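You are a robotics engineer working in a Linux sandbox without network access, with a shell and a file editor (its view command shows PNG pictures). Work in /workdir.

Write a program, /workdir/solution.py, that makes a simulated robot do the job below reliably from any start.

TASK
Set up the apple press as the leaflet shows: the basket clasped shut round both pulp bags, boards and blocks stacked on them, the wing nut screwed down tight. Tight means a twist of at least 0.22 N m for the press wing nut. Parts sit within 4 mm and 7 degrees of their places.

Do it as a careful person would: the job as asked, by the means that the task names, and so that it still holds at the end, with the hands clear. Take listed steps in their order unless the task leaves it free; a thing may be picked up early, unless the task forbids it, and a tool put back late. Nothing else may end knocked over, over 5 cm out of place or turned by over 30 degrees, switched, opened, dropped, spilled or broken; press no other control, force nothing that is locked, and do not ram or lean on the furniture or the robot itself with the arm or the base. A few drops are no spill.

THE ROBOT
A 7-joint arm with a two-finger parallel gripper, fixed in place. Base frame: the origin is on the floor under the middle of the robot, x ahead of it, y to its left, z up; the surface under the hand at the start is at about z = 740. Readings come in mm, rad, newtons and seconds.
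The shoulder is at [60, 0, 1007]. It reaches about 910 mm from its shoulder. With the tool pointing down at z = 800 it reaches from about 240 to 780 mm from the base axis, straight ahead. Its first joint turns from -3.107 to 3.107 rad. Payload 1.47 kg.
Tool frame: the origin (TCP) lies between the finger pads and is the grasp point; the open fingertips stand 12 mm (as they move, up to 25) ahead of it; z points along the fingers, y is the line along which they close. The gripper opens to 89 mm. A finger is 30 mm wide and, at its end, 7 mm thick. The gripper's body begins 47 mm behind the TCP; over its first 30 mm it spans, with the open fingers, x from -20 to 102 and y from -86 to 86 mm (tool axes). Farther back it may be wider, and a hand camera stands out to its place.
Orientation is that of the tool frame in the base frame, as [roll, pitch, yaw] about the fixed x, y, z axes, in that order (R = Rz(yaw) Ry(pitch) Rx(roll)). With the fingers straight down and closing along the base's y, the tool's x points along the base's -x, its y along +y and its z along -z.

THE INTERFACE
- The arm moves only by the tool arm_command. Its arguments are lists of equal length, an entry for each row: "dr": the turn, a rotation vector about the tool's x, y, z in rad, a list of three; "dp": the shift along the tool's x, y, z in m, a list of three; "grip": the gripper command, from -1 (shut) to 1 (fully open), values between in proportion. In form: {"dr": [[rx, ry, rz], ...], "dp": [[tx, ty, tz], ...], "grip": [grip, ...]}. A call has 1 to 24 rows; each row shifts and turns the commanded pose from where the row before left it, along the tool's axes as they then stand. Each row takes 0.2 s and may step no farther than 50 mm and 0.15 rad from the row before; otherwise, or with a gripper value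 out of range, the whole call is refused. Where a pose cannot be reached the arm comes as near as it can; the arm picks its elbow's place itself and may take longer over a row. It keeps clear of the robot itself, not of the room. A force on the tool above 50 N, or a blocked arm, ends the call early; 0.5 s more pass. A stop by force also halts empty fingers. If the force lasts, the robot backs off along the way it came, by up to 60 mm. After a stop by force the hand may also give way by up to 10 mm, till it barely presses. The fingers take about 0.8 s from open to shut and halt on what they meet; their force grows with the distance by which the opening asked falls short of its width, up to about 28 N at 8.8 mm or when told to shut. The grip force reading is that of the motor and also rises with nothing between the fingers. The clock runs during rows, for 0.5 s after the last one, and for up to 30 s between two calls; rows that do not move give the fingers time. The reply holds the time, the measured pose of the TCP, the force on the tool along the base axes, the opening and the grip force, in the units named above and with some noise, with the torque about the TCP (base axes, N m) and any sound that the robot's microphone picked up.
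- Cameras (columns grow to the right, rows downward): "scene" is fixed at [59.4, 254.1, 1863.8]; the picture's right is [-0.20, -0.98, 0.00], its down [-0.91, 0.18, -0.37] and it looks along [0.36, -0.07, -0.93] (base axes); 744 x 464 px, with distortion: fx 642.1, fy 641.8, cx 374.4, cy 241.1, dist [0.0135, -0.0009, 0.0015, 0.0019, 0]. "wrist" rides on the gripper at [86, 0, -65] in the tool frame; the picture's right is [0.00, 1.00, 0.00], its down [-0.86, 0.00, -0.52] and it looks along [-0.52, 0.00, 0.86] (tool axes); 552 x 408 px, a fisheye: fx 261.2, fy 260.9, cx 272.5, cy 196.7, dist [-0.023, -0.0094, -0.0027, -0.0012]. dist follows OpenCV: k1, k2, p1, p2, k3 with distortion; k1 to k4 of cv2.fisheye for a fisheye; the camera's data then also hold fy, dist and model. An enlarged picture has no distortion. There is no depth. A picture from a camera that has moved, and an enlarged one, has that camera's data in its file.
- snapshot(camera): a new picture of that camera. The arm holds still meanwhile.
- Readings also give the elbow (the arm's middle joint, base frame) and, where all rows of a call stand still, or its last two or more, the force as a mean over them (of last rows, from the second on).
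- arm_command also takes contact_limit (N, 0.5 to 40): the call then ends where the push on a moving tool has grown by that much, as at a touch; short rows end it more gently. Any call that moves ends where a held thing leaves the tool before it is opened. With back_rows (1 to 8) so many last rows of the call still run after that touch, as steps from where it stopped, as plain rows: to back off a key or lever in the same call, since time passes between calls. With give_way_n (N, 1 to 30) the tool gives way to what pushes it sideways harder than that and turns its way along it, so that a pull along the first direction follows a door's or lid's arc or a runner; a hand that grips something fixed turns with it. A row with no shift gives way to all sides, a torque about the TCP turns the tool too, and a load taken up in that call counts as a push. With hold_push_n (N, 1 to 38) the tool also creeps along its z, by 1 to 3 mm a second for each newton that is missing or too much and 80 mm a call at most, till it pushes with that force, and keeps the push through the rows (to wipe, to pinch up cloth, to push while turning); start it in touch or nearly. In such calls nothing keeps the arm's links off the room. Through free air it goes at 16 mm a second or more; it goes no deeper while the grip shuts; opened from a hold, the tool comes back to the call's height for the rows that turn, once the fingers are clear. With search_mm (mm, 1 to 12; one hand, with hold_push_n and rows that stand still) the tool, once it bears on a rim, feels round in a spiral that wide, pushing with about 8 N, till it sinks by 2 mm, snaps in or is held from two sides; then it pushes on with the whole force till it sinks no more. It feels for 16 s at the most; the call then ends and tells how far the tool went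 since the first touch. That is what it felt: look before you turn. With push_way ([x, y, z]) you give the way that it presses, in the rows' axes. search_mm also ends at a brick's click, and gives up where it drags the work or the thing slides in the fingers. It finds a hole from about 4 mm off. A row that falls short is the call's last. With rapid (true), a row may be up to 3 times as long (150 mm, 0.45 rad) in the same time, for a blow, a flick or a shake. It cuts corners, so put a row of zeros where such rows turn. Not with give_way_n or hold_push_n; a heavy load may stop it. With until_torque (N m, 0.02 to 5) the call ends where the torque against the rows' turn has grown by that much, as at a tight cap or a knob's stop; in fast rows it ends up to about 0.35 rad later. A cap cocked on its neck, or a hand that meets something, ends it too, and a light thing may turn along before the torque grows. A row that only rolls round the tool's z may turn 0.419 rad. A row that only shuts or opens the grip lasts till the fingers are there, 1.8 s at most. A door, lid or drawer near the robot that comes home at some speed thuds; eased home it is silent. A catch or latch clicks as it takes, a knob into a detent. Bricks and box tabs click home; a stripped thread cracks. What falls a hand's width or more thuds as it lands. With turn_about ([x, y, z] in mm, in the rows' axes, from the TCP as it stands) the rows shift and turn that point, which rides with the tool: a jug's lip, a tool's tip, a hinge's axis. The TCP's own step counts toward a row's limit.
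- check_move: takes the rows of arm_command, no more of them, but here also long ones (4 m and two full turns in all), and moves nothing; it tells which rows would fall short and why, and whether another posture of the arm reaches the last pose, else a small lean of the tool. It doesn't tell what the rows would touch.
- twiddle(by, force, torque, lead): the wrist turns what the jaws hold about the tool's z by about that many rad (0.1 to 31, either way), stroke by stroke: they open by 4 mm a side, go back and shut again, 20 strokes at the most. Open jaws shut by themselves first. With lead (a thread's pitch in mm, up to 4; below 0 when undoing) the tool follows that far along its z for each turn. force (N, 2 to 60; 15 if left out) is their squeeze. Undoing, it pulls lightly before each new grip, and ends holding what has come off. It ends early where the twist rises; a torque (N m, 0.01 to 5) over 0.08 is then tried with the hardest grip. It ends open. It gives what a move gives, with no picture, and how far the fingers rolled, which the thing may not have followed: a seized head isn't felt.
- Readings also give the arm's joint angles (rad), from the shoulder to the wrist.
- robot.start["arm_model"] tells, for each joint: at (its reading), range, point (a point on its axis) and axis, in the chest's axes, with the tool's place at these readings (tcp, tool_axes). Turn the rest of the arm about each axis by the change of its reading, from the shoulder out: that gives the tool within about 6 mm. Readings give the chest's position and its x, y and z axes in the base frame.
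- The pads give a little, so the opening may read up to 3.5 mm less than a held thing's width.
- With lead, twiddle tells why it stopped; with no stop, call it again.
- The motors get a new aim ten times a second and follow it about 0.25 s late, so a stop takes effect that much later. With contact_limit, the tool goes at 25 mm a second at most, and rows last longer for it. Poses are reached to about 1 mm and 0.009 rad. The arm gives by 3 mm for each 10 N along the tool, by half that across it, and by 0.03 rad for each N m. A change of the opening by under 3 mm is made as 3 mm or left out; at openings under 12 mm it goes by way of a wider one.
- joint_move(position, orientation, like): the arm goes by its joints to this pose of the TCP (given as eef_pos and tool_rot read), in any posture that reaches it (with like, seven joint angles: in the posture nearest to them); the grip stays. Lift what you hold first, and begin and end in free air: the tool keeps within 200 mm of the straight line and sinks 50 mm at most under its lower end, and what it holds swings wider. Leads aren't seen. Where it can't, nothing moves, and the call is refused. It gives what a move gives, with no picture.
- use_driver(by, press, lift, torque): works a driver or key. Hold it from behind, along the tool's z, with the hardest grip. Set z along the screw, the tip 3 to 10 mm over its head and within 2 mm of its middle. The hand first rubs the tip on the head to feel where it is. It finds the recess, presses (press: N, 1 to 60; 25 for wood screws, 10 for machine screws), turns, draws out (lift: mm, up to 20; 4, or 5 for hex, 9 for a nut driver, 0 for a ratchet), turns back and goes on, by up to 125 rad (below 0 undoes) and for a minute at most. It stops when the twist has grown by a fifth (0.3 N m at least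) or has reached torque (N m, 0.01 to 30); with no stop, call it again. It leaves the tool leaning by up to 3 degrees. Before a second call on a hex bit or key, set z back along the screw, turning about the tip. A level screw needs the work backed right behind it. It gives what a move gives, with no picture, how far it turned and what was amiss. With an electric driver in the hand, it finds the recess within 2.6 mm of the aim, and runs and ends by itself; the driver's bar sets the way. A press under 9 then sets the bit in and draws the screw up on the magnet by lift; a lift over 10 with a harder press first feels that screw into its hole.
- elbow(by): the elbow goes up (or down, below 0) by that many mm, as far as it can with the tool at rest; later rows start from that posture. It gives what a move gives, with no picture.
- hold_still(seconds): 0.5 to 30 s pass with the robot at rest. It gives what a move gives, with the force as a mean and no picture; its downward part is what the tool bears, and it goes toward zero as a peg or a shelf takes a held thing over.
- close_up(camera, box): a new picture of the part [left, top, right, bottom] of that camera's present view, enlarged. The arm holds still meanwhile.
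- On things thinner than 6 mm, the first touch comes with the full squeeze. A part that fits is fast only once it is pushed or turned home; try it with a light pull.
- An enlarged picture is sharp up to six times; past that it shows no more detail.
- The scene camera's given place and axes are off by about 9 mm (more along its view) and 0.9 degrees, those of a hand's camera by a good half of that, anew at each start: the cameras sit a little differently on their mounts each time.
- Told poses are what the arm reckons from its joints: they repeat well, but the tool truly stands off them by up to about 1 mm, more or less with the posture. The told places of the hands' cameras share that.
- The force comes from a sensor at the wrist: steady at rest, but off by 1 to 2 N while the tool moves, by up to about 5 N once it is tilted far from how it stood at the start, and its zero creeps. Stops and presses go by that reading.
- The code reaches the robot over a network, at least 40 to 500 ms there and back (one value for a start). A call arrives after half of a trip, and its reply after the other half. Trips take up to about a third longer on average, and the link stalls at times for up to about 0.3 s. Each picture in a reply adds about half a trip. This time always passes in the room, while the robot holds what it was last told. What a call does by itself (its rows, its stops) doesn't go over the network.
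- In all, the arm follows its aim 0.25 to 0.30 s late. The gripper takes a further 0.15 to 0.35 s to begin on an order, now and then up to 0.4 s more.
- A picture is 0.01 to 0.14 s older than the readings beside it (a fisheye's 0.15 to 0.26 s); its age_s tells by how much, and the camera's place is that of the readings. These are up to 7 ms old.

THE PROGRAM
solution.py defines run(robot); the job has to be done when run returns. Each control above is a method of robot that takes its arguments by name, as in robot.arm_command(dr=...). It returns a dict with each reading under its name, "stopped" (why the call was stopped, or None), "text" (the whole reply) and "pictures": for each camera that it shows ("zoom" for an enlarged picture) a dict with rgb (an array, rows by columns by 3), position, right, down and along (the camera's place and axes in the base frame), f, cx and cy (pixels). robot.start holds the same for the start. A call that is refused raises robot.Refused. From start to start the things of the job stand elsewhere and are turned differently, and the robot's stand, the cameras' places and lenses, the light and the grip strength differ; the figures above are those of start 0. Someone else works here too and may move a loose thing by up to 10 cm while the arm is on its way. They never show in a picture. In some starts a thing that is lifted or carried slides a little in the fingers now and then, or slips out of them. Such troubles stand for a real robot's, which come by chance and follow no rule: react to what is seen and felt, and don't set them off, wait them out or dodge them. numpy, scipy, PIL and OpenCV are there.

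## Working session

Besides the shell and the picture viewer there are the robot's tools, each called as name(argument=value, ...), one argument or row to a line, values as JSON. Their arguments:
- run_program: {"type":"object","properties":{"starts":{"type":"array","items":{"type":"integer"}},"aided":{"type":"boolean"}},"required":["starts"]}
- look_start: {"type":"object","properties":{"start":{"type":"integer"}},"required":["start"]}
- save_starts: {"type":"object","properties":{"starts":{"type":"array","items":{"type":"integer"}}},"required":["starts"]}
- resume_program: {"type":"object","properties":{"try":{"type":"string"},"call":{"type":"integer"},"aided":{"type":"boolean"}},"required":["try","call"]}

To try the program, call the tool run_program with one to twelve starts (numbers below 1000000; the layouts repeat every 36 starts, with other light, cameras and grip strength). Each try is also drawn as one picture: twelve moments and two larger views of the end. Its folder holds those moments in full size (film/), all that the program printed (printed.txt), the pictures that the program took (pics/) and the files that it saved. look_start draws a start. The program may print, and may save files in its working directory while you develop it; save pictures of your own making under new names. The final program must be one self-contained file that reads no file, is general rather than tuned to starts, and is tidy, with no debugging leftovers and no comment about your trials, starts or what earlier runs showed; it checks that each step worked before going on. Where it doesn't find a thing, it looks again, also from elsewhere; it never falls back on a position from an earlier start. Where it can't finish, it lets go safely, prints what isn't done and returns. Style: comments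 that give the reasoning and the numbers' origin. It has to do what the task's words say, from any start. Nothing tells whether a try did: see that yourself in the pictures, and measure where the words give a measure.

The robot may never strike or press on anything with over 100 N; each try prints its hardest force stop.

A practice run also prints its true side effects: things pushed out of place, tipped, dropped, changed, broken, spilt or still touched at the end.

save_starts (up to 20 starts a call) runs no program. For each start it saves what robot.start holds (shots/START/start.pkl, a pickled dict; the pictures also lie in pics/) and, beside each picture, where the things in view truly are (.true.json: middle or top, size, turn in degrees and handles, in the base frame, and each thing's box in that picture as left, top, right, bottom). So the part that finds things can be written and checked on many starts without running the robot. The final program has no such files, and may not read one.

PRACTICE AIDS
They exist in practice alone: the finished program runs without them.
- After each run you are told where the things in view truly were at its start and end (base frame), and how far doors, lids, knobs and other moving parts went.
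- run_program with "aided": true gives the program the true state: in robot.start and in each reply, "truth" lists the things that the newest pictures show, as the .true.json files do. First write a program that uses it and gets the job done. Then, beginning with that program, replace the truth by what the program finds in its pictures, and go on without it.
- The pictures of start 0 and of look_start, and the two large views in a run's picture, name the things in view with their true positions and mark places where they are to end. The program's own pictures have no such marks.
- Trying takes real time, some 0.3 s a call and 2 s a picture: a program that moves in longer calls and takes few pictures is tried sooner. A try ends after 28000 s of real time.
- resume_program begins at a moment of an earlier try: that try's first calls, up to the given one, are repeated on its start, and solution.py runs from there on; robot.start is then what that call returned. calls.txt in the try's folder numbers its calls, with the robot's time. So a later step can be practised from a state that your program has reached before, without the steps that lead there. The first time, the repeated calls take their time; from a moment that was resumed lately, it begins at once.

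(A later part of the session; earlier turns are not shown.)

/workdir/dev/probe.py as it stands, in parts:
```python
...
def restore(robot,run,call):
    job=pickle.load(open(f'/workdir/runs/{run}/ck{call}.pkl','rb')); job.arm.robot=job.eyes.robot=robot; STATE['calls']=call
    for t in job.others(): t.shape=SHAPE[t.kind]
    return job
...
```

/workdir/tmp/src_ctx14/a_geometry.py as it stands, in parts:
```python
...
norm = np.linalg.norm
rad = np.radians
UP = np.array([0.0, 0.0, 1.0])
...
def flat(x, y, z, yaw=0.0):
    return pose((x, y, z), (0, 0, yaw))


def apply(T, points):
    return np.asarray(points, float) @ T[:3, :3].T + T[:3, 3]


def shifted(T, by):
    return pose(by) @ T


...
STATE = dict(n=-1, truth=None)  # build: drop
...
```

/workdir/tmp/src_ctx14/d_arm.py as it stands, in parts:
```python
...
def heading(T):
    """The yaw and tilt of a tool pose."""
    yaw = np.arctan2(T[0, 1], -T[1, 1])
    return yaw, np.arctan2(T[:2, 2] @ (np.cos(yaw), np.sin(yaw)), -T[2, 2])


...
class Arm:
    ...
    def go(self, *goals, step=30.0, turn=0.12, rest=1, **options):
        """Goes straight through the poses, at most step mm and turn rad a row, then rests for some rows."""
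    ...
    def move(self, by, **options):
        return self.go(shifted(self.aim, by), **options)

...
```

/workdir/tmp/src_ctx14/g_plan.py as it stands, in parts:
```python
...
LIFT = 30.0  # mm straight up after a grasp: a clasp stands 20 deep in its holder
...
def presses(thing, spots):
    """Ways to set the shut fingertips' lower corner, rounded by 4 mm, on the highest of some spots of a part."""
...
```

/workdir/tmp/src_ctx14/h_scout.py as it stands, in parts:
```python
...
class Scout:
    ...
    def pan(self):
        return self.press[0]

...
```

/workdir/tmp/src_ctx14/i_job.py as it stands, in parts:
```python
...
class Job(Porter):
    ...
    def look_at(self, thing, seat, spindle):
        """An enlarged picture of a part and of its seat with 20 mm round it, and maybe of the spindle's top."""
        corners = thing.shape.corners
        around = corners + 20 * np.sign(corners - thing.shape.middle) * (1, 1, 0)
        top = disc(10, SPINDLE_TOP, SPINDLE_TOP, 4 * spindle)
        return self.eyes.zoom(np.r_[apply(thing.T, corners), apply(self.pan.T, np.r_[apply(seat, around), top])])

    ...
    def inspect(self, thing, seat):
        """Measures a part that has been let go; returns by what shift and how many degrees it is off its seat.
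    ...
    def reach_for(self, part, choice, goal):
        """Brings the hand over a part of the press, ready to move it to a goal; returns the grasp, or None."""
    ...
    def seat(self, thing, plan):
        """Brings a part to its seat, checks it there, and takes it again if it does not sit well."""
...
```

```bash
cd /workdir; cat dev/bags.py dev/bags2.py | head -60; cat dev/probe.py; sed -n '/^== bag/,/^== board/p' runs/049_start108/log.txt | grep -v "^    " | head -60
```

```text
from dv import *
import glob,re,os,ov
from tr import KIND
def bagdata(run):
    L=open(f'/workdir/runs/{run}/log.txt').read().split('\n'); P=None
    for i,l in enumerate(L):
        if l.startswith('== bag'):
            seg=[]
            for m in L[i+1:]:
                if m.startswith(('==','checkpoint')): break
                seg.append(m)
            ns=[int(x) for m in seg for x in re.findall(r'#(\d+) err',m)]
            lo=[m for m in seg if 'lowered' in m]; se=[m for m in seg if 'seated' in m]
            if not(lo and se): continue
            P=P or stream(run); out=[]
            for n in ns[-2:]:
                tr=P[n]['truth']
                if not tr: break
                pan=[t for t in tr if t['name']=='press pan']
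                if not pan: break
                pan=pan[0]; T=flat(*pan['centre'][:2],0,rad(pan['yaw']))@flat(0,9,0)
                out.append((T,[t for t in tr if t['name']=='apple pulp bag']))
            if len(out)<2: continue
            b0=max(out[0][1],key=lambda t:t['centre'][2]); b1=min(out[1][1],key=lambda t:norm(np.subtract(t['centre'],b0['centre'])[:2]))
            T=out[0][0]
            if apply(inv(T),b0['centre'])[1]<0: T=T@flat(0,0,0,np.pi)
            nums=[float(x) for x in re.findall(r'-?\d+\.?\d*',l)]
            e=np.array([float(x) for x in re.findall(r'-?\d+\.?\d*',lo[-1])][:3])
            f=lambda b:(apply(inv(T),b['centre'])[:2]-(0,30),round(np.degrees(wrap(rad(b['yaw'])-yaw_of(T)))),b['tilt'])
            print(run,'drop',nums[1],'tilt',nums[5],'g',nums[6:9],'camx',round(np.cos(rad(nums[4])-yaw_of(T))),'before',*f(b0),'landing err',(inv(T)[:3,:3]@e)[:2],'after',*f(b1))
np.set_printoptions(precision=1)
for r in sys.argv[1:] or sorted(os.path.basename(p) for p in glob.glob('/workdir/runs/0[12]*_start*') if os.path.basename(p)>'017'):
    try: bagdata(r)
    except Exception as e: print(r,repr(e)[:80])
from dv import *
import glob,re,os,ov
np.set_printoptions(precision=1)
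for run in sys.argv[1:]:
    L=open(f'/workdir/runs/{run}/log.txt').read().split('\n'); P=stream(run); F=ov.fits(run); fl=lambda s:np.array([float(x) for x in re.findall(r'-?\d+\.?\d*',s)])
    for i,l in enumerate(L):
        if not l.startswith('== bag'): continue
        seg=[]
        for m in L[i+1:]:
            if m.startswith(('==','checkpoint')): break
            seg.append(m)
        k=[j for j,m in enumerate(seg) if 'lowered' in m]
        if not k: continue
        k=k[-1]; pre=[m for m in seg[:k] if ' err bag' in m][-1]; post=[m for m in seg[k:] if ' err bag' in m]
        def rel(m,true):
            n=int(fl(m)[0]); th=F[n]['things']; T=th[-1][1]; pan=[U for q,U in th if q=='pan'][0]
            if (inv(pan)@T)[0,0]<0: pan=pan@flat(0,0,0,np.pi)
            p=apply(inv(pan),apply(T,(0,30,44)))[:2]-(0,30); e=[fl(x) for x in re.findall(r'\[.*?\]',m)]
            return p-true*(inv(pan)[:3,:3]@(e[0]-e[1]))[:2],pan
        a,pan=rel(pre,1); nums=fl(l); land=(inv(pan)[:3,:3]@fl(seg[k])[:3])[:2]
        print(run[:3],run[9:],'gx%+.0f cam%+.0f t%.0f'%(nums[6],np.cos(rad(nums[4])-yaw_of(pan)),nums[5]),'hold err y %.1f'%(rel(pre,0)[0]-a)[1],'land y %.1f'%land[1],'| released y %.1f'%(.3-(rel(pre,0)[0]-a)[1]+land[1]),'| true',*[rel(m,1)[0] for m in post],'| last seen',rel(post[-1],0)[0])
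"""practice-only logging against the truth"""
from tr import *
import pickle
NAME={v[0]:k for k,v in KIND.items()}; NAME['holder']='clasp holder'
class Spy:
    def __init__(s,robot): s.r=robot; s.start=robot.start; s.Refused=robot.Refused; STATE['truth']=robot.start.get('truth')
    def __getattr__(s,name):
        def call(**k):
            STATE['calls']=STATE.get('calls',0)+(name!='check_move'); r=getattr(s.r,name)(**k)
            if r.get('truth'): STATE['truth']=r['truth']
            return r
        return call
def compare(job,thing,view):
    pickle.dump(dict(n=view.number,nudge=job.eyes.nudge,things=[(t.kind,t.T) for t in job.others(thing)+[thing]],press=len(job.press)),open('fits.pks','ab'))
    tr=STATE['truth'] or []; out=[]
    for t in (thing,job.pan):
        c=[u for u in tr if u['name']==NAME[t.kind]]
        if not c or t.kind=='pan' and norm(thing.middle[:2]-t.middle[:2])>130: continue
        off=dict(pan=(0,0,107),basket=(0,31,47),bag=(0,30,44),board=(0,30.5,7)).get(t.kind,t.shape.middle); m=apply(t.T,off)
        ce=lambda u:np.array(u['centre'])+(apply(flat(0,0,0,rad(u['yaw'])),(0,9,0)) if t.kind=='pan' else 0)
        u=min(c,key=lambda u:norm(ce(u)-m)); out.append(f"{t.kind} {m-ce(u)} y{np.degrees(wrap(2*(yaw_of(t.T)-rad(u['yaw']))))/2:.1f} lean {np.degrees(lean_of(t.T)):.1f}/{u['tilt']}")
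    LOG('    #%d err'%view.number,*out)

def on_step(job):
    e=job.eyes; r=job.arm.robot; job.arm.robot=e.robot=None; keep=e.fingers,e.first.tones; e.fingers=[]; e.first.tones=None
    sh=[(t,t.shape) for t in job.others()]
    for t,_ in sh: t.shape=None
    pickle.dump(job,open(f"ck{STATE['calls']}.pkl",'wb')); job.arm.robot=e.robot=r; e.fingers,e.first.tones=keep; LOG('checkpoint',STATE['calls'])
    for t,x in sh: t.shape=x
def restore(robot,run,call):
    job=pickle.load(open(f'/workdir/runs/{run}/ck{call}.pkl','rb')); job.arm.robot=job.eyes.robot=robot; STATE['calls']=call
    for t in job.others(): t.shape=SHAPE[t.kind]
    return job
def on_end(job):
    from fin import final
    import resource; LOG('peak MB',resource.getrusage(0).ru_maxrss//1024)
    tr=STATE['truth']
    if tr and any(t['name']=='press pan' for t in tr): print('FINAL',final([(t['name'],t['centre'],t['yaw']) for t in tr]))
== bag cost 2.5 drop 23 [90.  8.] [-84.9   8. ] [28.3 29.4 97.4]
  press [561.4 128.8 739.5] [-1.4 -1.1 -0.  -0. ] 0.46 n14
sight bag [366.7 402.2 784.8] [-1.5  1.   0. ] 0.91 0.70
sight bag [367.3 400.1 784.8] [ 0.6 -2.1  0. ] 0.93 0.62
  resting [ 0.4 -1.  -0.1] [-0.1 -0.   1.7] 0.65
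  press [562.9 129.8 741.6] [ 0.1 -0.1  2.1  0. ] 0.51 n439
  held [ 0.1  0.1 -0.1  0.   0.  -0. ] 0.74 n270
  press [563.1 129.5 738.2] [ 0.3 -0.4 -1.3 -0.1] 0.52 n1411
  held [0. 0. 0. 0. 0. 0.] 0.77 n269
  press [563.  129.7 739. ] [-0.1  0.2 -0.6 -0.1] 0.55 n1195
  lowered [-0.8 -0.5  2.7] drop 22.7 True
  press [563.  129.9 740.6] [-0.   0.2  1.   0.1] 0.62 n1626
  seated [-0.4  2.8 -0.8 -0.5  0.2 -3.3] 0.63 n499
  nudge bag [ 0.1 -2.   0. ] [-60.  32.] 0
  press [563.1 129.6 740.8] [ 0.1 -0.3  1.3  0.1] 0.61 n1542
  seated [-0.1  1.4  0.1 -0.1  0.5 -3.2] 0.66 n441
checkpoint 216
== bag cost 3.2 drop 28 [-21.6  30. ] [-84.7  30. ] [-32.8  29.6  94.5]
  press [564.8 126.4 739. ] [ 1.7 -3.2 -0.5 -0. ] 0.50 n222
sight bag [574.  515.3 784.8] [-0.4 -1.2  0. ] 0.93 0.73
sight bag [572.7 514.9 784.8] [-1.3 -0.4  0. ] 0.94 0.67
  resting [ 0.6 -0.5  0.2] [ 0.3 -0.1  0.2] 0.66
  press [562.8 129.8 741.1] [-0.3  0.2  1.6 -0. ] 0.50 n297
  held [ 0.1  0.  -0.1  0.  -0.1  0.1] 0.81 n330
  press [563.1 130.5 740.3] [0.  1.  0.7 0.3] 0.49 n808
  held [ 0.  -0.   0.   0.  -0.1  0.1] 0.85 n330
  press [563.5 130.1 740.5] [ 0.4 -0.5  1.   0.1] 0.60 n460
  lowered [-1.2 -1.   0.3] drop 28.4 False
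  press [562.9 130.  740.5] [-0.5 -0.   0.9  0. ] 0.65 n1375
  seated [-2.7  2.3 -1.5 -0.2 -0.5 -2.4] 0.67 n503
  nudge bag [ 0.1 -1.7  0. ] [-90.  32.] 0
  press [563.1 129.7 740.3] [ 0.2 -0.3  0.8  0.1] 0.58 n1371
  seated [-3.2  1.3  1.2  0.1 -0.7 -1.6] 0.66 n405
  nudge bag [ 0.1 -1.1 -0. ] [-90.  32.] 0
  press [563.  129.9 740.6] [-0.1  0.2  1.   0.1] 0.62 n1367
  seated [-2.8  0.7  0.8  0.1 -0.7 -1.8] 0.66 n406
  press [563.1 129.7 740.5] [ 0.1 -0.1  1.   0. ] 0.71 n1540
  seated [ 0.7 -0.  -0.2 -0.2  0.3 -0. ] 0.61 n901
  press [563.2 129.8 740.5] [0.1 0.1 0.9 0.2] 0.71 n1424
  seated [-1.   0.7 -0.1 -0.4 -0.2 -0.5] 0.60 n914
  press [563.1 129.9 740.8] [-0.2  0.1  1.2  0. ] 0.76 n1364
  seated [ 0.6 -0.5 -0.1 -2.3 -0.4  2.1] 0.62 n568
  press [563.1 129.8 740.7] [-0.  -0.1  1.2 -0. ] 0.75 n1141
  seated [-0.1  1.2 -0.4  0.1 -0.2  5.1] 0.66 n389
  nudge clasp [-0.1 -0.6 -0. ] [100.3  15.1] 20
  press [563.1 129.8 740.3] [ 0.1 -0.   0.8 -0.1] 0.72 n1175
  seated [ 0.3  1.3  2.2  1.3 -0.2  0.2] 0.56 n828
checkpoint 295
== board cost 0.9 drop 3 [98.9  8. ] [-84.9   8. ] [28.3 30.  29.3]
```

```bash
cd /workdir; for r in runs/049_* runs/055_* runs/042_*; do echo "$r $(grep -o 'bag([^)]*)!*' $r/printed.txt | tr '\n' ' ')"; done; grep -n "err bag" runs/049_start108/log.txt | head -20;  cd dev; OMP_NUM_THREADS=1 timeout 400 python bags2.py $(cd ../runs; ls -d 049_* 055_*) 2>&1 | cut -c1-230
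```

```text
runs/049_start108 bag(-1,-1,0,-1d) bag(1,0,0,-3d) 
runs/049_start112 bag(3,-1,0,2d) bag(-3,1,0,-1d) 
runs/049_start113 bag(-1,0,0,0d) bag(0,1,0,-1d) 
runs/049_start115 bag(-2,1,0,-1d) bag(1,0,0,3d) 
runs/049_start116 bag(0,0,0,-2d) bag(1,1,0,4d) 
runs/049_start117 bag(1,0,0,-2d) bag(0,-1,0,2d) 
runs/049_start121 bag(0,-1,0,2d) bag(-1,2,0,1d) 
runs/049_start122 bag(-1,1,0,1d) bag(2,0,0,-1d) 
runs/049_start124 bag(-1,0,0,-3d) bag(-1,1,0,2d) 
runs/049_start125 bag(0,-1,0,1d) bag(0,-1,0,2d) 
runs/055_start1 bag(-1,2,0,-3d) bag(1,-1,0,0d) 
runs/055_start109 bag(-2,-2,0,-1d) bag(2,2,0,-1d) 
runs/042_start37 bag(-1,-1,0,-2d) bag(-4,0,0,1d) 
runs/042_start39 bag(-2,-2,0,1d) bag(2,1,0,3d) 
runs/042_start40 bag(2,-1,0,0d) bag(-3,1,0,1d) 
runs/042_start41 bag(0,2,0,-2d) bag(1,1,0,-1d) 
runs/042_start44 bag(558,105,-42,-80d)!! bag(-489,-28,-42,69d)!! 
runs/042_start45 bag(-5,0,0,1d)!! bag(2,-2,0,2d) 
runs/042_start51 bag(-3,0,0,1d) bag(-2,2,0,1d) 
runs/042_start54 bag(-19,417,-42,-72d)!! bag(-117,391,-42,-30d)!! 
runs/042_start59 bag(2,-1,0,-1d) bag(-1,-2,0,0d) 
237:    #58 err bag [-1.   3.2 -0.5] y-0.3 lean 0.0/0
240:    #59 err bag [-0.4  1.1 -0.5] y-0.8 lean 0.0/0
245:    #60 err bag [-0.8  1.7 -0.4] y0.7 lean 0.1/0
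253:    #62 err bag [ 1.2 -0.5 -0.1] y1.2 lean 0.3/1 pan [ 1.1 -0.3 -1.8] y0.2 lean 0.0/0
257:    #63 err bag [ 1.3 -0.6 -0.1] y1.2 lean 0.3/1 pan [ 1.1 -0.1 -1. ] y0.1 lean 0.0/0
269:    #65 err bag [ 1.4 -0.2 -0.2] y-0.0 lean 0.5/0 pan [1.  0.1 0.6] y0.3 lean 0.0/0
285:    #67 err bag [0.8 0.1 0.9] y0.1 lean 0.5/0 pan [ 1.1 -0.2  0.8] y0.3 lean 0.0/0
292:    #68 err bag [-0.2  0.7 -0.5] y-0.4 lean 0.0/0
295:    #69 err bag [-1.5  0.2 -0.5] y-0.2 lean 0.0/0
300:    #70 err bag [-0.8 -0.1 -0.4] y-0.4 lean 0.1/0
307:    #72 err bag [-0.8  1.2 -0.2] y0.1 lean 0.3/0 pan [1.2 0.8 0.3] y0.5 lean 0.0/0
311:    #73 err bag [-0.5  0.7 -1. ] y-0.0 lean 0.3/0 pan [1.5 0.3 0.5] y0.3 lean 0.0/0
323:    #75 err bag [ 0.4  0.2 -1.1] y-1.1 lean 0.5/0 pan [1.  0.2 0.5] y0.3 lean 0.0/0
340:    #77 err bag [0.2 0.9 1.5] y-0.3 lean 0.7/0 pan [ 1.2 -0.1  0.3] y0.3 lean 0.0/0
357:    #79 err bag [-0.6  0.4  1.3] y-0.5 lean 0.8/0 pan [1.1 0.1 0.6] y0.3 lean 0.0/0
049 108 gx+28 cam-1 t8 hold err y -0.2 land y 0.8 | released y 1.3 | true [3.1 0.8] [1. 0.] | last seen [1.3 0.3]
049 108 gx-33 cam+1 t30 hold err y -2.0 land y -1.3 | released y 1.0 | true [-2.5 -1.6] [-0.5 -1.8] [-0.6 -0.8] | last seen [-1.  -2.4]
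049 112 gx-28 cam+1 t8 hold err y -1.6 land y 0.0 | released y 2.0 | true [-2.3  0.9] [-1.4  1. ] [ 2.8 -0.8] [ 2.8 -0.8] [ 2.8 -0.8] | last seen [ 1.7 -1.4]
049 112 gx+28 cam-1 t8 hold err y -0.3 land y -0.9 | released y -0.3 | true [3.5 0.3] [-2.7  1.9] | last seen [-1.2  0.9]
049 113 gx+28 cam-1 t8 hold err y -1.5 land y -0.7 | released y 1.1 | true [2.9 0.6] [0.3 0.6] | last seen [-0.2  0. ]
049 113 gx-28 cam+1 t8 hold err y -0.9 land y 0.3 | released y 1.6 | true [-3.4 -0.4] [0.2 0.2] | last seen [-0.6  0.2]
049 115 gx+28 cam-1 t8 hold err y -1.6 land y 0.7 | released y 2.6 | true [ 3.1 -2.1] [-2.9 -1. ] [-2. -1.] [-1.9 -1. ] [1.  0.1] | last seen [ 0.9 -0.7]
049 115 gx+28 cam-1 t8 hold err y -0.9 land y -0.3 | released y 0.9 | true [2.1 0.9] [-1.9  1. ] | last seen [-1.6  0.6]
Traceback (most recent call last):
  File "/workdir/dev/bags2.py", line 21, in <module>
    print(run[:3],run[9:],'gx%+.0f cam%+.0f t%.0f'%(nums[6],np.cos(rad(nums[4])-yaw_of(pan)),nums[5]),'hold err y %.1f'%(rel(pre,0)[0]-a)[1],'land y %.1f'%land[1],'| released y %.1f'%(.3-(rel(pre,0)[0]-a)[1]+land[1]),'| true',*[re
                                                                                                                                                                                                                                      
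IndexError: list index out of range
```

```bash
cd /workdir; cat dev/sheet.py; ls runs/057_start35/pics | grep png | tr '\n' ' '; echo; awk '{printf "%s:%s ", $1, substr($4,1,3)}' runs/057_start35/calls.txt | sed 's/:arm//g' | cut -c1-2500
```

```text
import sys,glob
from PIL import Image, ImageDraw
run=sys.argv[1]; ns=sys.argv[2:]; W=320; cols=4
im=Image.new('RGB',(W*cols,W*((len(ns)+cols-1)//cols)))
for i,n in enumerate(ns):
    f=glob.glob(f'/workdir/runs/{run}/pics/{int(n):03d}_*.png')[0]; p=Image.open(f).convert('RGB'); p.thumbnail((W,W)); ImageDraw.Draw(p).text((3,3),n,fill='yellow'); im.paste(p,(W*(i%cols),W*(i//cols)))
im.save('/workdir/tmp/a.png')
000_scene.png 000_wrist.png 002_zoom.png 004_zoom.png 007_zoom.png 012_wrist.png 015_wrist.png 018_wrist.png 021_wrist.png 024_wrist.png 027_wrist.png 030_wrist.png 033_wrist.png 036_wrist.png 040_zoom.png 043_zoom.png 046_zoom.png 048_zoom.png 061_wrist.png 064_zoom.png 068_zoom.png 072_zoom.png 074_zoom.png 077_zoom.png 083_zoom.png 085_zoom.png 092_wrist.png 094_zoom.png 098_zoom.png 102_zoom.png 104_zoom.png 107_zoom.png 112_zoom.png 115_zoom.png 120_wrist.png 122_zoom.png 129_zoom.png 131_zoom.png 133_zoom.png 140_zoom.png 142_zoom.png 147_wrist.png 149_zoom.png 156_zoom.png 158_zoom.png 160_zoom.png 167_zoom.png 169_zoom.png 174_wrist.png 176_zoom.png 180_zoom.png 184_zoom.png 186_zoom.png 188_zoom.png 197_zoom.png 199_zoom.png 211_zoom.png 213_zoom.png 226_zoom.png 228_zoom.png 243_zoom.png 245_zoom.png 257_zoom.png 259_zoom.png 266_wrist.png 268_zoom.png 272_zoom.png 275_zoom.png 278_zoom.png 280_zoom.png 288_zoom.png 290_zoom.png 302_zoom.png 304_zoom.png 305_zoom.png 307_zoom.png 308_zoom.png 310_zoom.png 311_zoom.png 313_zoom.png 314_zoom.png 316_zoom.png 321_wrist.png 323_zoom.png 327_zoom.png 330_zoom.png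 332_zoom.png 335_zoom.png 337_zoom.png 342_zoom.png 344_zoom.png 351_wrist.png 353_zoom.png 359_wrist.png 361_wrist.png 363_wrist.png 368_zoom.png 369_zoom.png 371_zoom.png 375_wrist.png 377_zoom.png 381_zoom.png 386_zoom.png 388_zoom.png 390_zoom.png 395_zoom.png 397_zoom.png 398_zoom.png 400_zoom.png 401_zoom.png 403_zoom.png 407_wrist.png 409_zoom.png 413_zoom.png 416_zoom.png 418_zoom.png 420_zoom.png 425_zoom.png 427_zoom.png 431_wrist.png 433_zoom.png 437_zoom.png 440_zoom.png 442_zoom.png 444_zoom.png 449_zoom.png 451_zoom.png 455_wrist.png 457_zoom.png 461_zoom.png 464_zoom.png 466_zoom.png 468_zoom.png 470_zoom.png 475_zoom.png 477_zoom.png 482_wrist.png 484_zoom.png 488_zoom.png 492_zoom.png 494_zoom.png 496_zoom.png 501_zoom.png 503_zoom.png 506_wrist.png 508_zoom.png 513_zoom.png 516_zoom.png 518_zoom.png 520_zoom.png 526_zoom.png 528_zoom.png 531_wrist.png 533_zoom.png 537_zoom.png 540_zoom.png 544_zoom.png 546_zoom.png 644_zoom.png 646_zoom.png 649_wrist.png 
1 2:clo 3 4:clo 5 6:clo 7:joi 8 9:sna 10 11:sna 12 13:sna 14 15:sna 16 17:sna 18 19:sna 20 21:sna 22 23:sna 24 25:sna 26 27 28:clo 29 30:clo 31 32:clo 33 34:clo 35 36 37 38 39 40 41 42 43:sna 44 45:clo 46 47 48 49:clo 50 51 52:clo 53 54:clo 55 56:clo 57 58 59 60 61:clo 62 63:clo 64 65:joi 66 67 68:sna 69 70:clo 71 72 73 74:clo 75 76 77:clo 78 79:clo 80 81:clo 82 83 84 85 86:clo 87 88:clo 89 90 91 92:sna 93 94:clo 95 96 97 98 99 100:clo 101 102:clo 103 104:clo 105 106 107 108 109 110:clo 111 112:clo 113 114 115 116:sna 117 118:clo 119 120 121 122 123 124:clo 125 126:clo 127 128:clo 129 130 131 132 133 134:clo 135 136:clo 137 138 139 140:sna 141 142:clo 143 144 145 146:clo 147 148 149:clo 150 151:clo 152 153:clo 154 155 156 157 158 159 160 161:clo 162 163:clo 164 165 166 167 168 169 170 171 172 173 174:clo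 175 176:clo 177 178 179 180 181 182 183 184 185 186 187 188:clo 189 190:clo 191 192 193 194 195 196 197 198 199 200 201 202 203 204:clo 205 206:clo 207 208 209 210 211 212 213 214 215 216 217:clo 218 219:clo 220 221:joi 222 223 224 225:sna 226 227:clo 228 229 230 231:clo 232 233 234:clo 235 236:clo 237 238:clo 239 240 241 242 243 244 245 246:clo 247 248:clo 249 250 251 252 253 254 255 256 257 258 259:clo 260 261:clo 262:clo 263 264:clo 265:clo 266 267:clo 268:clo 269 270:clo 271:clo 272 273:clo 274 275 276 277:sna 278 279:clo 280 281 282 283:clo 284 285 286:clo 287 288:clo 289 290:clo 291 292:clo 293 294 295 296 297:clo 298 299:clo 300 301:joi 302 303 304 305:sna 306 307:clo 308 309 310 311 312 313:sna 314 315:sna 316 317:sna 318 319 320 321:clo 322:clo 323 324:clo 325 326 327 328:sna 329 330:clo 331 332 333 334:clo 335 336 337 338:clo 339 340:clo 341 342:clo 343 344 345 346 347:clo 348 349:clo 350:clo 351 352:clo 353:clo 354 355:clo 356 357 358:sna 359 360:clo 361 362 363 364:clo 365 366 367:clo 368 369:clo 370 371:clo 372 373 374 375 376:clo 377 378:clo 379 380 381:sna 382 383:clo 384 385 386 387:clo 388 389 390:clo 391 392:clo 393 394:clo 395 396 397 398 399:clo 400 401:clo 402 403 404:sna 405 406:clo 407 408 409 410:clo 411 412 413:clo 414 415:clo 416 417:clo 418 419:clo 420 421 422 423 424:clo 425 426:clo 427 428 429 430:sna 431 432:clo 433 434 435 436:clo 437 438 439 440:clo 441 442:clo 443 444:clo 445 446 447 448 449:clo 450 451:clo 452 453 454:sna 455 456:clo 457 458 459 460:clo 461 462 463:clo 464 465:clo 466 467:clo 468 469 470 471 472 473:clo 474 475:clo 476 477 478:sna 479 480:clo 481 482 483 484:clo 485 486 487:clo 488 489 490:clo 491 492:clo 
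```

```bash
cd /workdir; sed -i 's/W=320; cols=4/W=int(__import__("os").environ.get("W",320)); cols=1280\/\/W/' dev/sheet.py; W=420 python dev/sheet.py 057_start35 199 213 228 245 259 290 304 310 316
```

```text
(no output)
```

View /workdir/tmp/a.png

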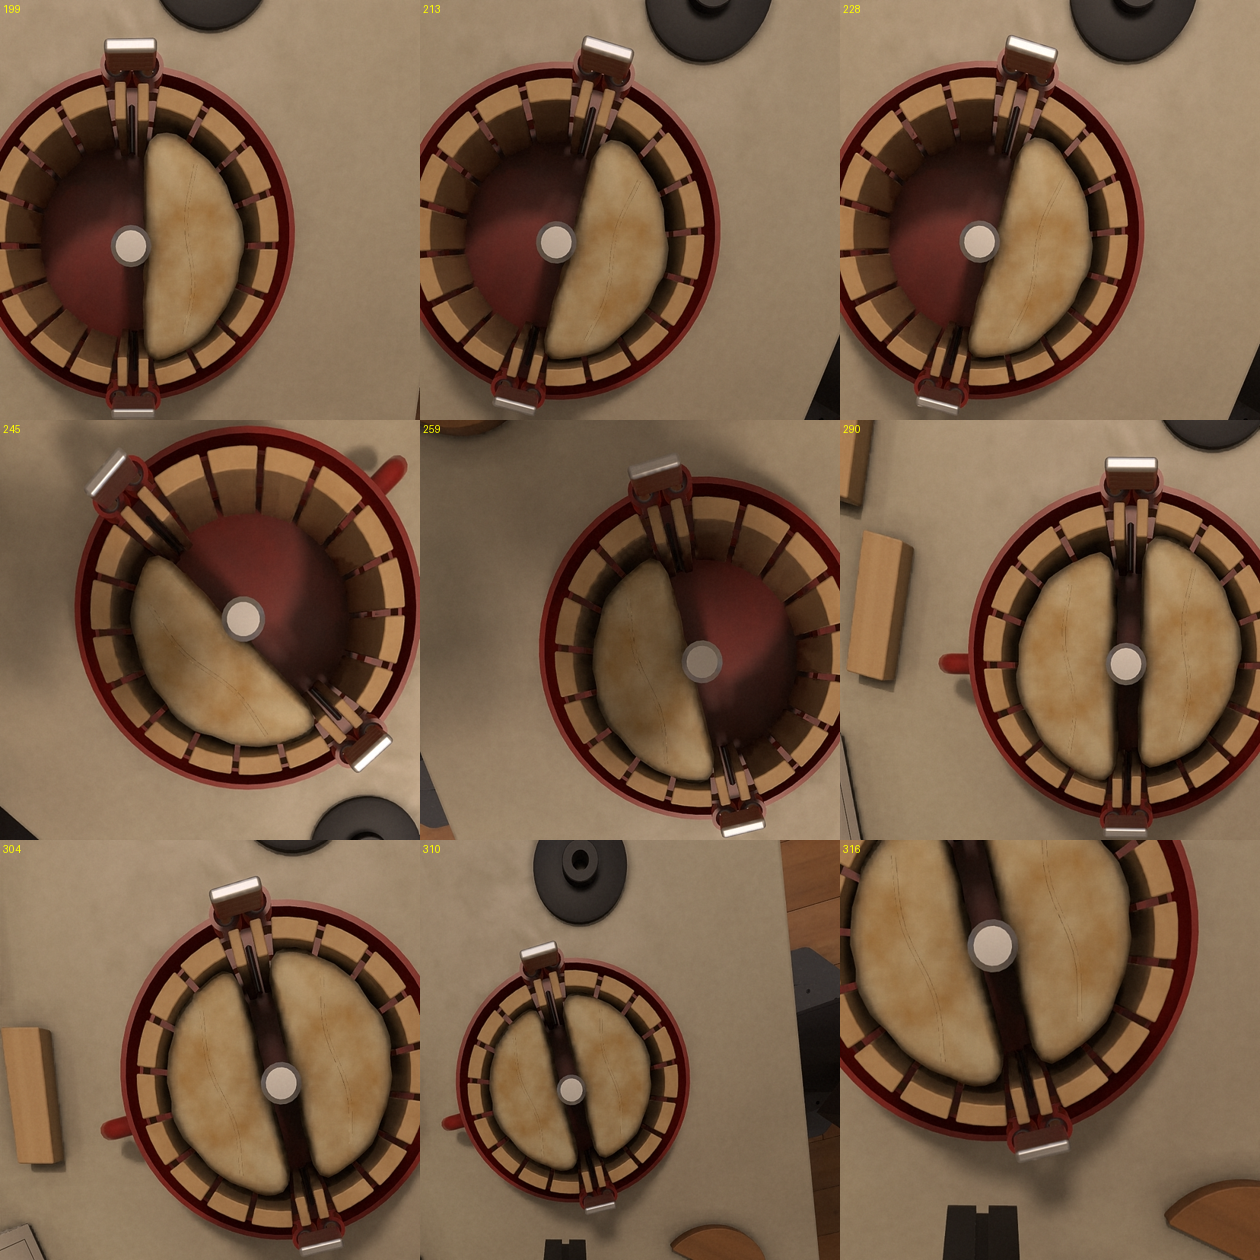

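```bash
cd /workdir; for r in 049_start112 049_start115; do echo $r; awk '/nudge bag/{p=1} p{print} /err bag/{p=0}' runs/$r/log.txt | grep -v "press \[" | cut -c1-118 | sed 's/ gap .*q3,7 \[[^]]*\]//; s/ T \[[^]]*\]//' | awk '{ if ($0 ~ /^    [0-9]/ && $0 ~ /10[0-9][0-9]\.[0-9]*\] F|11[0-9][0-9]\.[0-9]*\] F/) next; print}' | head -75; done
```

```text
049_start112
  nudge bag [0.1 2.  0. ] [60. 32.] 0
    479.6 [512.2  -8.  927.9] F [1.  0.1 0.2]  
    483.8 [513.   -8.  898.7] F [0.5 0.5 1.2] stopped in row 18: the force
    485.6 [513.4  -8.  898.6] F [-0.4  0.9  5. ]  
    487.4 [513.4  -8.  898.7] F [-1.4  1.4  8.6]  
    488.9 [513.2  -7.9 898.7] F [-1.2 -1.3  7.7]  
    490.4 [513.4  -6.6 898.6] F [-1.1 -3.   7.1]  
    491.8 [513.4  -6.7 898.6] F [0.3 0.1 7.4]  
    493.6 [512.7  -7.1 924.8] F [0.9 0.1 0.5]  
  seated [ 0.9 -2.1  1.7  0.1 -0.1  1.1] 0.63 n437
    #56 err bag [2.2 0.4 2.3] y-0.5 lean 0.1/0 pan [0.5 1.2 0.6] y0.4 lean 0.0/0
  nudge bag [0.1 1.5 0. ] [60. 32.] 0
    506.0 [513.9  -5.5 929.1] F [ 1.2 -0.  -0.1]  
    510.4 [513.8  -5.5 898.5] F [0.3 0.1 0.8] stopped in row 18: the force on
    512.2 [514.1  -5.6 898.5] F [-0.8  0.6  4.5]  
    514.0 [514.9  -5.3 898.7] F [-1.8  1.1  8.3]  
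    515.3 [514.9  -5.2 898.7] F [-2.1 -1.   9.4]  
    516.7 [514.6  -5.2 898.6] F [-2.  -2.2  9.1]  
    518.0 [515.   -5.2 898.7] F [-1.7 -3.3  7.7]  
    519.4 [515.6  -1.1 898.5] F [-0.6 -1.2  8.3]  
    520.6 [515.7  -1.1 898.5] F [ 0.4 -0.3  6.8]  
    522.3 [513.9  -1.2 924.8] F [0.8 0.  0.4]  
  seated [ 2.5  1.7  1.1 -0.1 -0.3  1.2] 0.59 n430
    #58 err bag [1.8 0.3 1.7] y-0.4 lean 0.3/0 pan [0.5 1.4 0.6] y0.4 lean 0.0/0
  nudge bag [-0.1 -1.2  0. ] [-90.  32.] 0
    537.1 [516.2  15.3 992. ] F [0.  0.1 1. ]  
    539.5 [516.5  24.9 928.2] F [0.2 0.3 0.4]  
    543.8 [517.3  25.6 898.6] F [-0.7  0.3  1.6] stopped in row 18: the force o
    545.6 [517.6  25.4 898.6] F [-1.9 -0.4  5.8]  
    547.3 [518.   25.2 898.7] F [-2.8 -0.9 10. ]  
    548.7 [518.   25.2 898.7] F [-2.6  0.6  9.6]  
    550.0 [518.3  25.1 898.8] F [-3.3  1.5 11.6]  
    551.4 [517.9  25.2 898.7] F [-2.9  2.1 11.2]  
    552.8 [517.8  25.1 898.7] F [-2.6  3.5  9.2]  
    554.1 [518.1  24.8 898.7] F [-2.7  4.5  9.4]  
    555.5 [518.   24.9 898.6] F [-2.9 -0.3 12.1]  
    557.3 [517.8  24.9 924.4] F [-0.1  0.2  0.8]  
  seated [2.1 1.  0.2 0.  0.1 2.6] 0.58 n411
    #60 err bag [ 0.8 -0.9  0.5] y1.0 lean 0.1/0 pan [0.  0.8 0.3] y0.4 lean 0.0/0
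  nudge bag [-0.  -0.7 -0. ] [-90.  32.] 0
    569.2 [516.2  23.6 927.5] F [0.  0.1 0.5]  
    573.4 [516.1  24.1 898.4] F [-0.4  0.1  1.3] stopped in row 17: the force o
    575.2 [516.4  23.9 898.4] F [-1.9 -0.1  5.8]  
    576.9 [516.1  23.9 898.4] F [-2.6 -0.3  9.7]  
    578.3 [517.1  23.9 898.6] F [-2.8  0.2 10.5]  
    579.5 [516.4  23.8 898.4] F [-2.5 -0.4 10. ]  
    581.2 [515.9  22.7 924.2] F [-0.3  0.3  1. ]  
  seated [1.8 1.5 0.8 0.1 1.  1.3] 0.62 n423
    #62 err bag [ 0.6 -0.6  1.3] y-0.3 lean 1.0/0 pan [0.1 0.6 0.6] y0.4 lean 0.0/0
  nudge bag [0.2 2.5 0. ] [90. 32.] 0
    678.6 [576.1 -11.9 926.8] F [ 0.8 -0.4  0.3]  
    682.7 [576.3 -12.  898.7] F [ 0.4 -0.2  1.2] stopped in row 17: the force
    684.5 [576.4 -12.  898.7] F [-0.3 -0.7  4.6]  
    686.2 [576.7 -12.1 898.7] F [-1.6 -0.6  8.2]  
    687.8 [577.5 -12.1 898.6] F [-1.3 -2.7  7.9]  
    689.4 [578.  -11.6 899.2] F [-1.4 -4.3  9.6]  
    691.0 [578.4  -5.3 898.5] F [ 0.6 -0.4  7.8]  
    692.1 [578.4  -5.3 898.5] F [ 0.6 -0.2  7.8]  
    693.9 [577.3  -4.8 924.3] F [ 0.8 -0.4  0.3]  
  seated [ 0.7  1.1 -0.8 -0.1 -0.8 -0.8] 0.53 n422
    #72 err bag [-0.9 -0.  -0.1] y0.6 lean 0.8/0 pan [0.2 1.4 0.6] y0.4 lean 0.0/0
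049_start115
  nudge bag [-0.1  1.6  0. ] [90. 40.] 0
    466.9 [590.3 -68.4 928.1] F [-1.1 -0.9 -1.1]  
    471.1 [590.7 -68.  898.4] F [-1.5 -1.1 -0.4] stopped in row 18: the fo
    472.8 [590.9 -68.  898.4] F [-2.3 -0.8  3.8]  
    474.6 [591.2 -68.1 898.4] F [-3.9 -0.9  7.7]  
    476.1 [591.4 -67.9 898.5] F [-3.6 -2.1  7.9]  
    477.4 [590.7 -67.8 898.4] F [-2.6 -3.7  7.1]  
    478.7 [591.6 -67.3 898.5] F [-2.9 -4.6  8. ]  
    480.0 [591.3 -67.3 898.4] F [-2.2 -5.1  7. ]  
    481.4 [591.2 -62.3 898.2] F [-1.4 -1.4  6.6]  
    482.5 [591.2 -62.3 898.2] F [-1.4 -1.3  6.8]  
    484.2 [589.8 -62.2 924.1] F [-1.5 -0.8 -0.8]  
  seated [-3.   2.   1.1 -0.1  0.3  3.5] 0.56 n374
    #56 err bag [-1.3 -0.6  1.6] y-0.3 lean 0.4/0 pan [0.4 0.3 0.5] y0.1 lean 0.0/0
  nudge bag [ 0.1 -1.5  0. ] [-90.  40.] 0
    500.9 [589.8 -30.9 928.5] F [ 1.8  0.5 -0. ]  
    505.2 [589.6 -30.8 898.1] F [1.3 0.2 0.6] stopped in row 18: the force o
    506.9 [589.6 -30.8 898.1] F [1.8 0.9 3.9]  
    508.6 [589.9 -30.9 898.1] F [-0.6  1.6  7.6]  
    510.2 [590.1 -31.  898.2] F [-0.3  3.2  7.8]  
    511.5 [590.5 -31.6 898.5] F [-0.2  4.3  8.1]  
    512.8 [590.  -31.1 898.3] F [-0.2  1.8  7.5]  
    514.5 [590.  -32.2 924.3] F [1.5 0.1 0.3]  
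    518.3 [ 559.    17.5 1026. ] F [0.5 0.3 0.7]  
  seated [-1.8  2.4 -1.7 -0.1 -0.2  1.9] 0.59 n365
    #58 err bag [-0.5 -0.5 -1. ] y-2.0 lean 0.2/0 pan [ 0.  -0.9  0.7] y0.2 lean 0.0/0
  nudge bag [ 0.1 -1.7  0. ] [-90.  32.] 0
    523.1 [ 559.    17.5 1026. ] F [0.8 0.3 0.3]  
    526.0 [589.6 -35.1 926. ] F [ 1.8 -0.1 -0.3]  
    529.9 [589.2 -35.2 898.5] F [0.9 0.1 1.1] stopped in row 16: the force on t
    531.7 [589.2 -35.2 898.5] F [-0.   0.4  4.3]  
    533.4 [589.4 -35.2 898.5] F [-0.8  0.6  7.7]  
    534.9 [589.8 -35.4 898.6] F [-1.3  2.4  7.9]  
    536.2 [590.8 -36.  898.9] F [-1.4  4.   9.9]  
    537.5 [591.2 -36.5 899.2] F [-1.   4.8  9.7]  
    538.8 [590.  -35.3 898.6] F [-1.3  2.6  9. ]  
    540.5 [589.8 -36.6 924.4] F [1.2 0.1 0.2]  
  seated [-2.4  2.9  0.1 -0.   0.2  2.8] 0.59 n397
    #60 err bag [-1.  -0.   0.8] y-1.1 lean 0.2/0 pan [ 0.1 -0.9  0.6] y0.1 lean 0.0/0
  nudge bag [ 0.1 -2.1  0. ] [-90.  32.] 0
    551.2 [589.6 -34.5 927.5] F [ 1.6  0.3 -0.3]  
    555.5 [589.1 -34.4 898.4] F [1.3 0.2 0.4] stopped in row 18: the force on t
    557.2 [589.2 -34.5 898.4] F [0.2 0.4 4.3]  
    558.9 [589.5 -34.3 898.4] F [-0.9  1.   7.7]  
    560.4 [590.  -34.9 898.7] F [-0.9  2.1  7.9]  
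    561.9 [589.8 -35.1 898.8] F [-0.8  4.4  9.2]  
    563.2 [590.2 -38.1 898.6] F [0.6 2.2 7.5]  
    564.4 [590.1 -38.  898.6] F [1.7 0.3 6.9]  
    566.1 [589.4 -38.1 924. ] F [1.3 0.3 0.3]  
    569.5 [ 558.9   16.  1026. ] F [0.6 0.1 0.5]  
  seated [-1.  -0.9 -1.9  0.   0.   1.4] 0.57 n384
    #62 err bag [-0.7 -1.1 -1.4] y-1.5 lean 0.0/0 pan [ 0.1 -1.2  0.6] y0.1 lean 0.0/0
  nudge bag [-0.  -1.7  0. ] [30. 24.] 0
    662.7 [529.9 -36.  926.8] F [-0.2 -0.6 -0.5]  
    663.8 [529.7 -36.  926.9] F [-0.5 -0.4 -0.3]  
    667.7 [530.4 -35.3 898.3] F [-0.5 -0.5  0.1] stopped in row 16: the force
    669.5 [530.3 -35.4 898.3] F [0.1 1.2 3.5]  
    671.2 [530.3 -35.5 898.2] F [-0.8  0.7  6.6]  
    672.7 [530.4 -35.5 898.2] F [-1.7  3.6  7.1]  
    674.0 [531.1 -39.6 898.2] F [-0.8  0.8  6.4]  
    675.1 [531.1 -39.6 898.2] F [-0.3  0.8  6.1]  
    676.8 [529.5 -40.1 924.2] F [-0.6 -0.3 -0.1]  
  seated [-0.2 -1.6  0.1  0.   0.6 -1.1] 0.55 n362
    #72 err bag [1.3 0.2 0.8] y-0.0 lean 0.6/0 pan [ 0.9 -0.1  0.7] y0.1 lean 0.0/0
```

```bash
cd /workdir; ls runs/049_start112/ck*; grep -n "checkpoint\|^==" runs/049_start112/log.txt | head -14; cat > solution.py <<'E'
import sys,traceback; sys.path[:0]=['/workdir/src','/workdir/dev']
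import i_job, probe, numpy as np
from i_job import *
def drag(job,by,press,dither):
    arm, way = job.arm, by / norm(by); fs=[]
    if arm.move(-(LIFT + 5) * UP, step=2, contact_limit=2):
        start, free, asked, gone = arm.T[:3, 3], arm.force, 0, 0
        arm.move(-press * UP, step=1, rest=2); n=arm.force[2]-free[2]
        while norm(by) - gone > 0.7 and asked - gone < 10 and (free - arm.force) @ way < 12 and not arm.stopped:
            stride = 1.0
            if dither:
                side=np.cross(way,UP)*dither; a=arm.aim
                arm.go(shifted(a,stride*way+side),shifted(a,stride*way-side),shifted(a,stride*way),step=5,rest=2)
            else: arm.move(stride * way, step=1.5, rest=2)
            asked, gone = asked + stride, (arm.T[:3, 3] - start) @ way
            fs.append(f"{gone:.1f}/{(free-arm.force)@way:.1f}/{arm.force[2]-free[2]:.0f}")
        arm.move((gone - asked) * way, step=2)
    arm.move(LIFT * UP, step=8)
    return fs
def run(robot):
    try:
        r=open('/workdir/dev/resume.txt').read().split()
        job=probe.restore(probe.Spy(robot),r[0],int(r[1]))
        bag=job.press[-1]; seat=bag.seat
        def where():
            job.look_at(bag,seat,False); tr=STATE['truth']
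            u=min((u for u in tr if u['name']=='apple pulp bag'),key=lambda u:norm(np.array(u['centre'])-bag.middle))
            p=[u for u in tr if u['name']=='press pan'][0]; o=np.array(p['centre'])+apply(flat(0,0,0,rad(p['yaw'])),(0,9,0))
            return ((job.pan.T@seat)[:3,:3].T@(np.array(u['centre'])-o))[:2]-(0,30)
        job.inspect(bag,seat); at=where()
        for press,spot,dither in [(2,12,0),(2,26,0),(1,26,0),(3,26,0),(2,26,2)]:
            for k in range(4):
                sg=np.sign(at[0]) or 1; by=-2.5*sg*bag.T[:3,0]
                bag.T=job.pan.T@seat@flat(*at,0)
                g=job.reach_for(bag,presses(bag,[(spot*sg,30,88)]),shifted(bag.T,by))
                if not g: print('no grasp'); break
                fs=drag(job,by,press,dither); job.arm.move(60*UP); new=where()
                print(press,spot,dither,np.degrees(heading(job.arm.T)).round(),at.round(1),'>',new.round(1),*fs,flush=True); at=new
    except Exception as e: print(traceback.format_exc())
E
```

```text
runs/049_start112/ck114.pkl
runs/049_start112/ck138.pkl
runs/049_start112/ck218.pkl
runs/049_start112/ck273.pkl
runs/049_start112/ck313.pkl
runs/049_start112/ck344.pkl
runs/049_start112/ck367.pkl
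runs/049_start112/ck407.pkl
runs/049_start112/ck41.pkl
runs/049_start112/ck430.pkl
runs/049_start112/ck453.pkl
runs/049_start112/ck477.pkl
runs/049_start112/ck65.pkl
runs/049_start112/ck89.pkl
47:checkpoint 41
48:== basket cost 0.3 drop 0 [-85.1  22. ] [86.5 22. ] [-4.1 58.  97.1]
83:checkpoint 65
84:== basket cost 0.3 drop 0 [-72.5  22. ] [-93.6  22. ] [-4.1 58.  97.1]
119:checkpoint 89
120:== clasp cost 0.0 drop 0 [-84.9   0. ] [86.4 -0. ] [-0.  -0.  65.1]
155:checkpoint 114
156:== clasp cost 0.0 drop 0 [-84.5   8. ] [86.6  8. ] [ 3.5 -0.  64.8]
190:checkpoint 138
191:== bag cost 2.5 drop 23 [82.3  8. ] [86.4  8. ] [-28.3  29.4  97.4]
290:checkpoint 218
294:== bag cost 2.5 drop 24 [56.8  8. ] [86.4  8. ] [28.3 29.4 97.4]
364:checkpoint 273
365:== board cost 0.9 drop 3 [91.9  8. ] [-93.3   8. ] [-28.3  30.   29.3]
```

```bash
cd /workdir; echo "049_start112 218" > dev/resume.txt
```

```text
(no output)
```

resume_program(
  try="049_start112",
  call=218,
  aided=true,
)

```text
start 112: the program ran to its end; ended at 1075 s after 251 calls; force stops 0; side effects: none; picture: runs/058_start112/film.png
truly, at the start (base frame, mm): press pan middle [537.0, 7.0, 847.0], turned -94.0 degrees; basket half middle [448.0, 201.0, 787.0], turned -85.0 degrees; steel clasp middle [538.0, -308.0, 769.0], turned -85.0 degrees; apple pulp bag middle [507.0, 426.0, 784.0], turned 81.0 degrees; half-moon board middle [287.0, 148.0, 747.0], turned 91.0 degrees; basket half middle [555.0, 258.0, 787.0], turned -73.0 degrees; steel clasp middle [543.0, -358.0, 769.0], turned -85.0 degrees; apple pulp bag middle [396.0, 439.0, 784.0], turned -123.0 degrees; half-moon board middle [367.0, 300.0, 747.0], turned -85.0 degrees; press block middle [508.0, -184.0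, 750.0], turned 132.0 degrees; press block middle [351.0, -104.0, 750.0], turned -9.0 degrees; press block middle [401.0, -199.0, 750.0], turned 23.0 degrees; press block middle [619.0, -161.0, 750.0], turned -82.0 degrees; thrust plate middle [337.0, -3.0, 748.0], turned 84.0 degrees; press wing nut middle [443.0, -390.0, 752.0], turned 128.0 degrees
truly, at the end (base frame, mm): press pan middle [537.0, 7.0, 847.0], turned -94.0 degrees; basket half middle [514.0, 9.0, 829.0], turned 87.0 degrees; steel clasp middle [550.0, 78.0, 863.0], turned 86.0 degrees; apple pulp bag middle [517.0, 9.0, 826.0], turned 89.0 degrees; half-moon board middle [287.0, 148.0, 747.0], turned 91.0 degrees; basket half middle [578.0, 4.0, 829.0], turned -93.0 degrees; steel clasp middle [543.0, -65.0, 863.0], turned 86.0 degrees; apple pulp bag middle [396.0, 439.0, 784.0], turned -123.0 degrees; half-moon board middle [367.0, 300.0, 747.0], turned -85.0 degrees; press block middle [508.0, -184.0, 750.0], turned 132.0 degrees; press block middle [351.0, -104.0, 750.0], turned -9.0 degrees; press block middle [401.0, -199.0, 750.0], turned 23.0 degrees; press block middle [619.0, -161.0, 750.0], turned -82.0 degrees; thrust plate middle [337.0, -3.0, 748.0], turned 84.0 degrees; press wing nut middle [443.0, -390.0, 752.0], turned 128.0 degrees; leaflet middle [778.0, 318.0, 873.0], turned -89.0 degrees
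2 12 0 [30. 32.] [ 2.8 -0.8] > [ 0.8 -0.9] 0.1/2.6/3 0.7/3.1/3 2.0/2.4/3
2 12 0 [-90.  40.] [ 0.8 -0.9] > [-1.2 -1. ] 0.0/1.4/4 0.1/2.7/5 1.3/2.5/4 1.3/2.5/4 2.3/2.7/4
2 12 0 [90. 40.] [-1.2 -1. ] > [-0.1 -2. ] 0.2/0.7/4 0.3/2.3/4 1.3/2.8/4 2.0/2.8/3
2 12 0 [90. 40.] [-0.1 -2. ] > [-0.1 -2. ] 0.0/1.3/5 0.1/2.3/4 0.1/2.5/4 1.5/2.5/4 1.9/3.0/4
2 26 0 [30. 24.] [-0.1 -2. ] > [-0.1 -2. ] 0.0/1.1/4 0.1/2.5/3 1.5/2.9/4 3.1/3.1/5
2 26 0 [30. 24.] [-0.1 -2. ] > [-0.1 -2. ] 0.0/1.0/4 0.3/2.6/4 1.6/3.1/4 1.6/3.1/4 3.2/3.3/4
2 26 0 [30. 24.] [-0.1 -2. ] > [-0.1 -2. ] 0.0/1.1/3 0.4/3.0/4 0.3/3.2/4 1.6/3.3/4 3.4/3.4/4
2 26 0 [30. 24.] [-0.1 -2. ] > [-0.1 -2. ] 0.0/-0.2/4 0.0/1.1/3 0.3/2.8/4 1.4/3.0/4 2.9/3.2/3
1 26 0 [30. 24.] [-0.1 -2. ] > [ 0.9 -1.9] 0.0/1.6/2 0.7/2.6/2 2.1/2.9/2
1 26 0 [-60.  24.] [ 0.9 -1.9] > [ 0.9 -1.9] -0.0/0.7/3 1.1/1.9/2 1.4/2.0/2 2.9/2.3/2
1 26 0 [-60.  24.] [ 0.9 -1.9] > [-0.1 -2. ] -0.0/0.8/2 0.8/2.0/2 2.3/2.1/2
1 26 0 [30. 24.] [-0.1 -2. ] > [ 0.9 -1.9] 0.0/1.4/3 1.1/2.5/3 2.1/2.6/3
3 26 0 [-60.  24.] [ 0.9 -1.9] > [-0.1 -2. ] -0.0/0.2/5 -0.0/2.1/5 0.1/3.3/5 0.8/3.7/4 2.7/3.9/4
3 26 0 [30. 24.] [-0.1 -2. ] > [ 0.9 -1.9] -0.1/1.0/5 0.1/2.9/6 0.4/4.0/5 0.4/4.1/5 1.7/3.9/5 2.9/4.2/5
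3 26 0 [-60.  24.] [ 0.9 -1.9] > [-0.1 -2. ] -0.1/0.3/6 -0.0/2.0/5 0.1/3.3/5 0.1/3.3/5 2.1/3.6/5
3 26 0 [30. 24.] [-0.1 -2. ] > [ 0.9 -1.9] -0.1/0.9/5 0.0/2.8/6 0.3/3.4/5 0.6/3.8/5 2.1/4.0/5
2 26 2 [-60.  24.] [ 0.9 -1.9] > [-0.1 -2. ] -0.0/1.0/3 0.5/2.0/4 1.6/2.0/3 2.8/2.4/3
2 26 2 [30. 24.] [-0.1 -2. ] > [ 0.9 -1.9] 0.0/2.6/2 1.3/2.4/3 2.6/1.9/4
2 26 2 [-60.  24.] [ 0.9 -1.9] > [ 0.9 -1.9] 0.4/0.9/3 1.0/1.1/4 1.9/2.0/3
2 26 2 [-60.  24.] [ 0.9 -1.9] > [ 0.8 -0.9] 0.1/1.6/3 1.1/1.7/4 1.8/2.7/3 3.1/2.3/4
```

```bash
cd /workdir; sed -i 's/in \[(2,12,0),(2,26,0),(1,26,0),(3,26,0),(2,26,2)\]/in [(3,12,0),(4,12,0),(4,26,0),(3,0,0),(4,12,2)]/; s/by=-2.5\*sg/by=-3.0*sg/' solution.py
```

```text
(no output)
```

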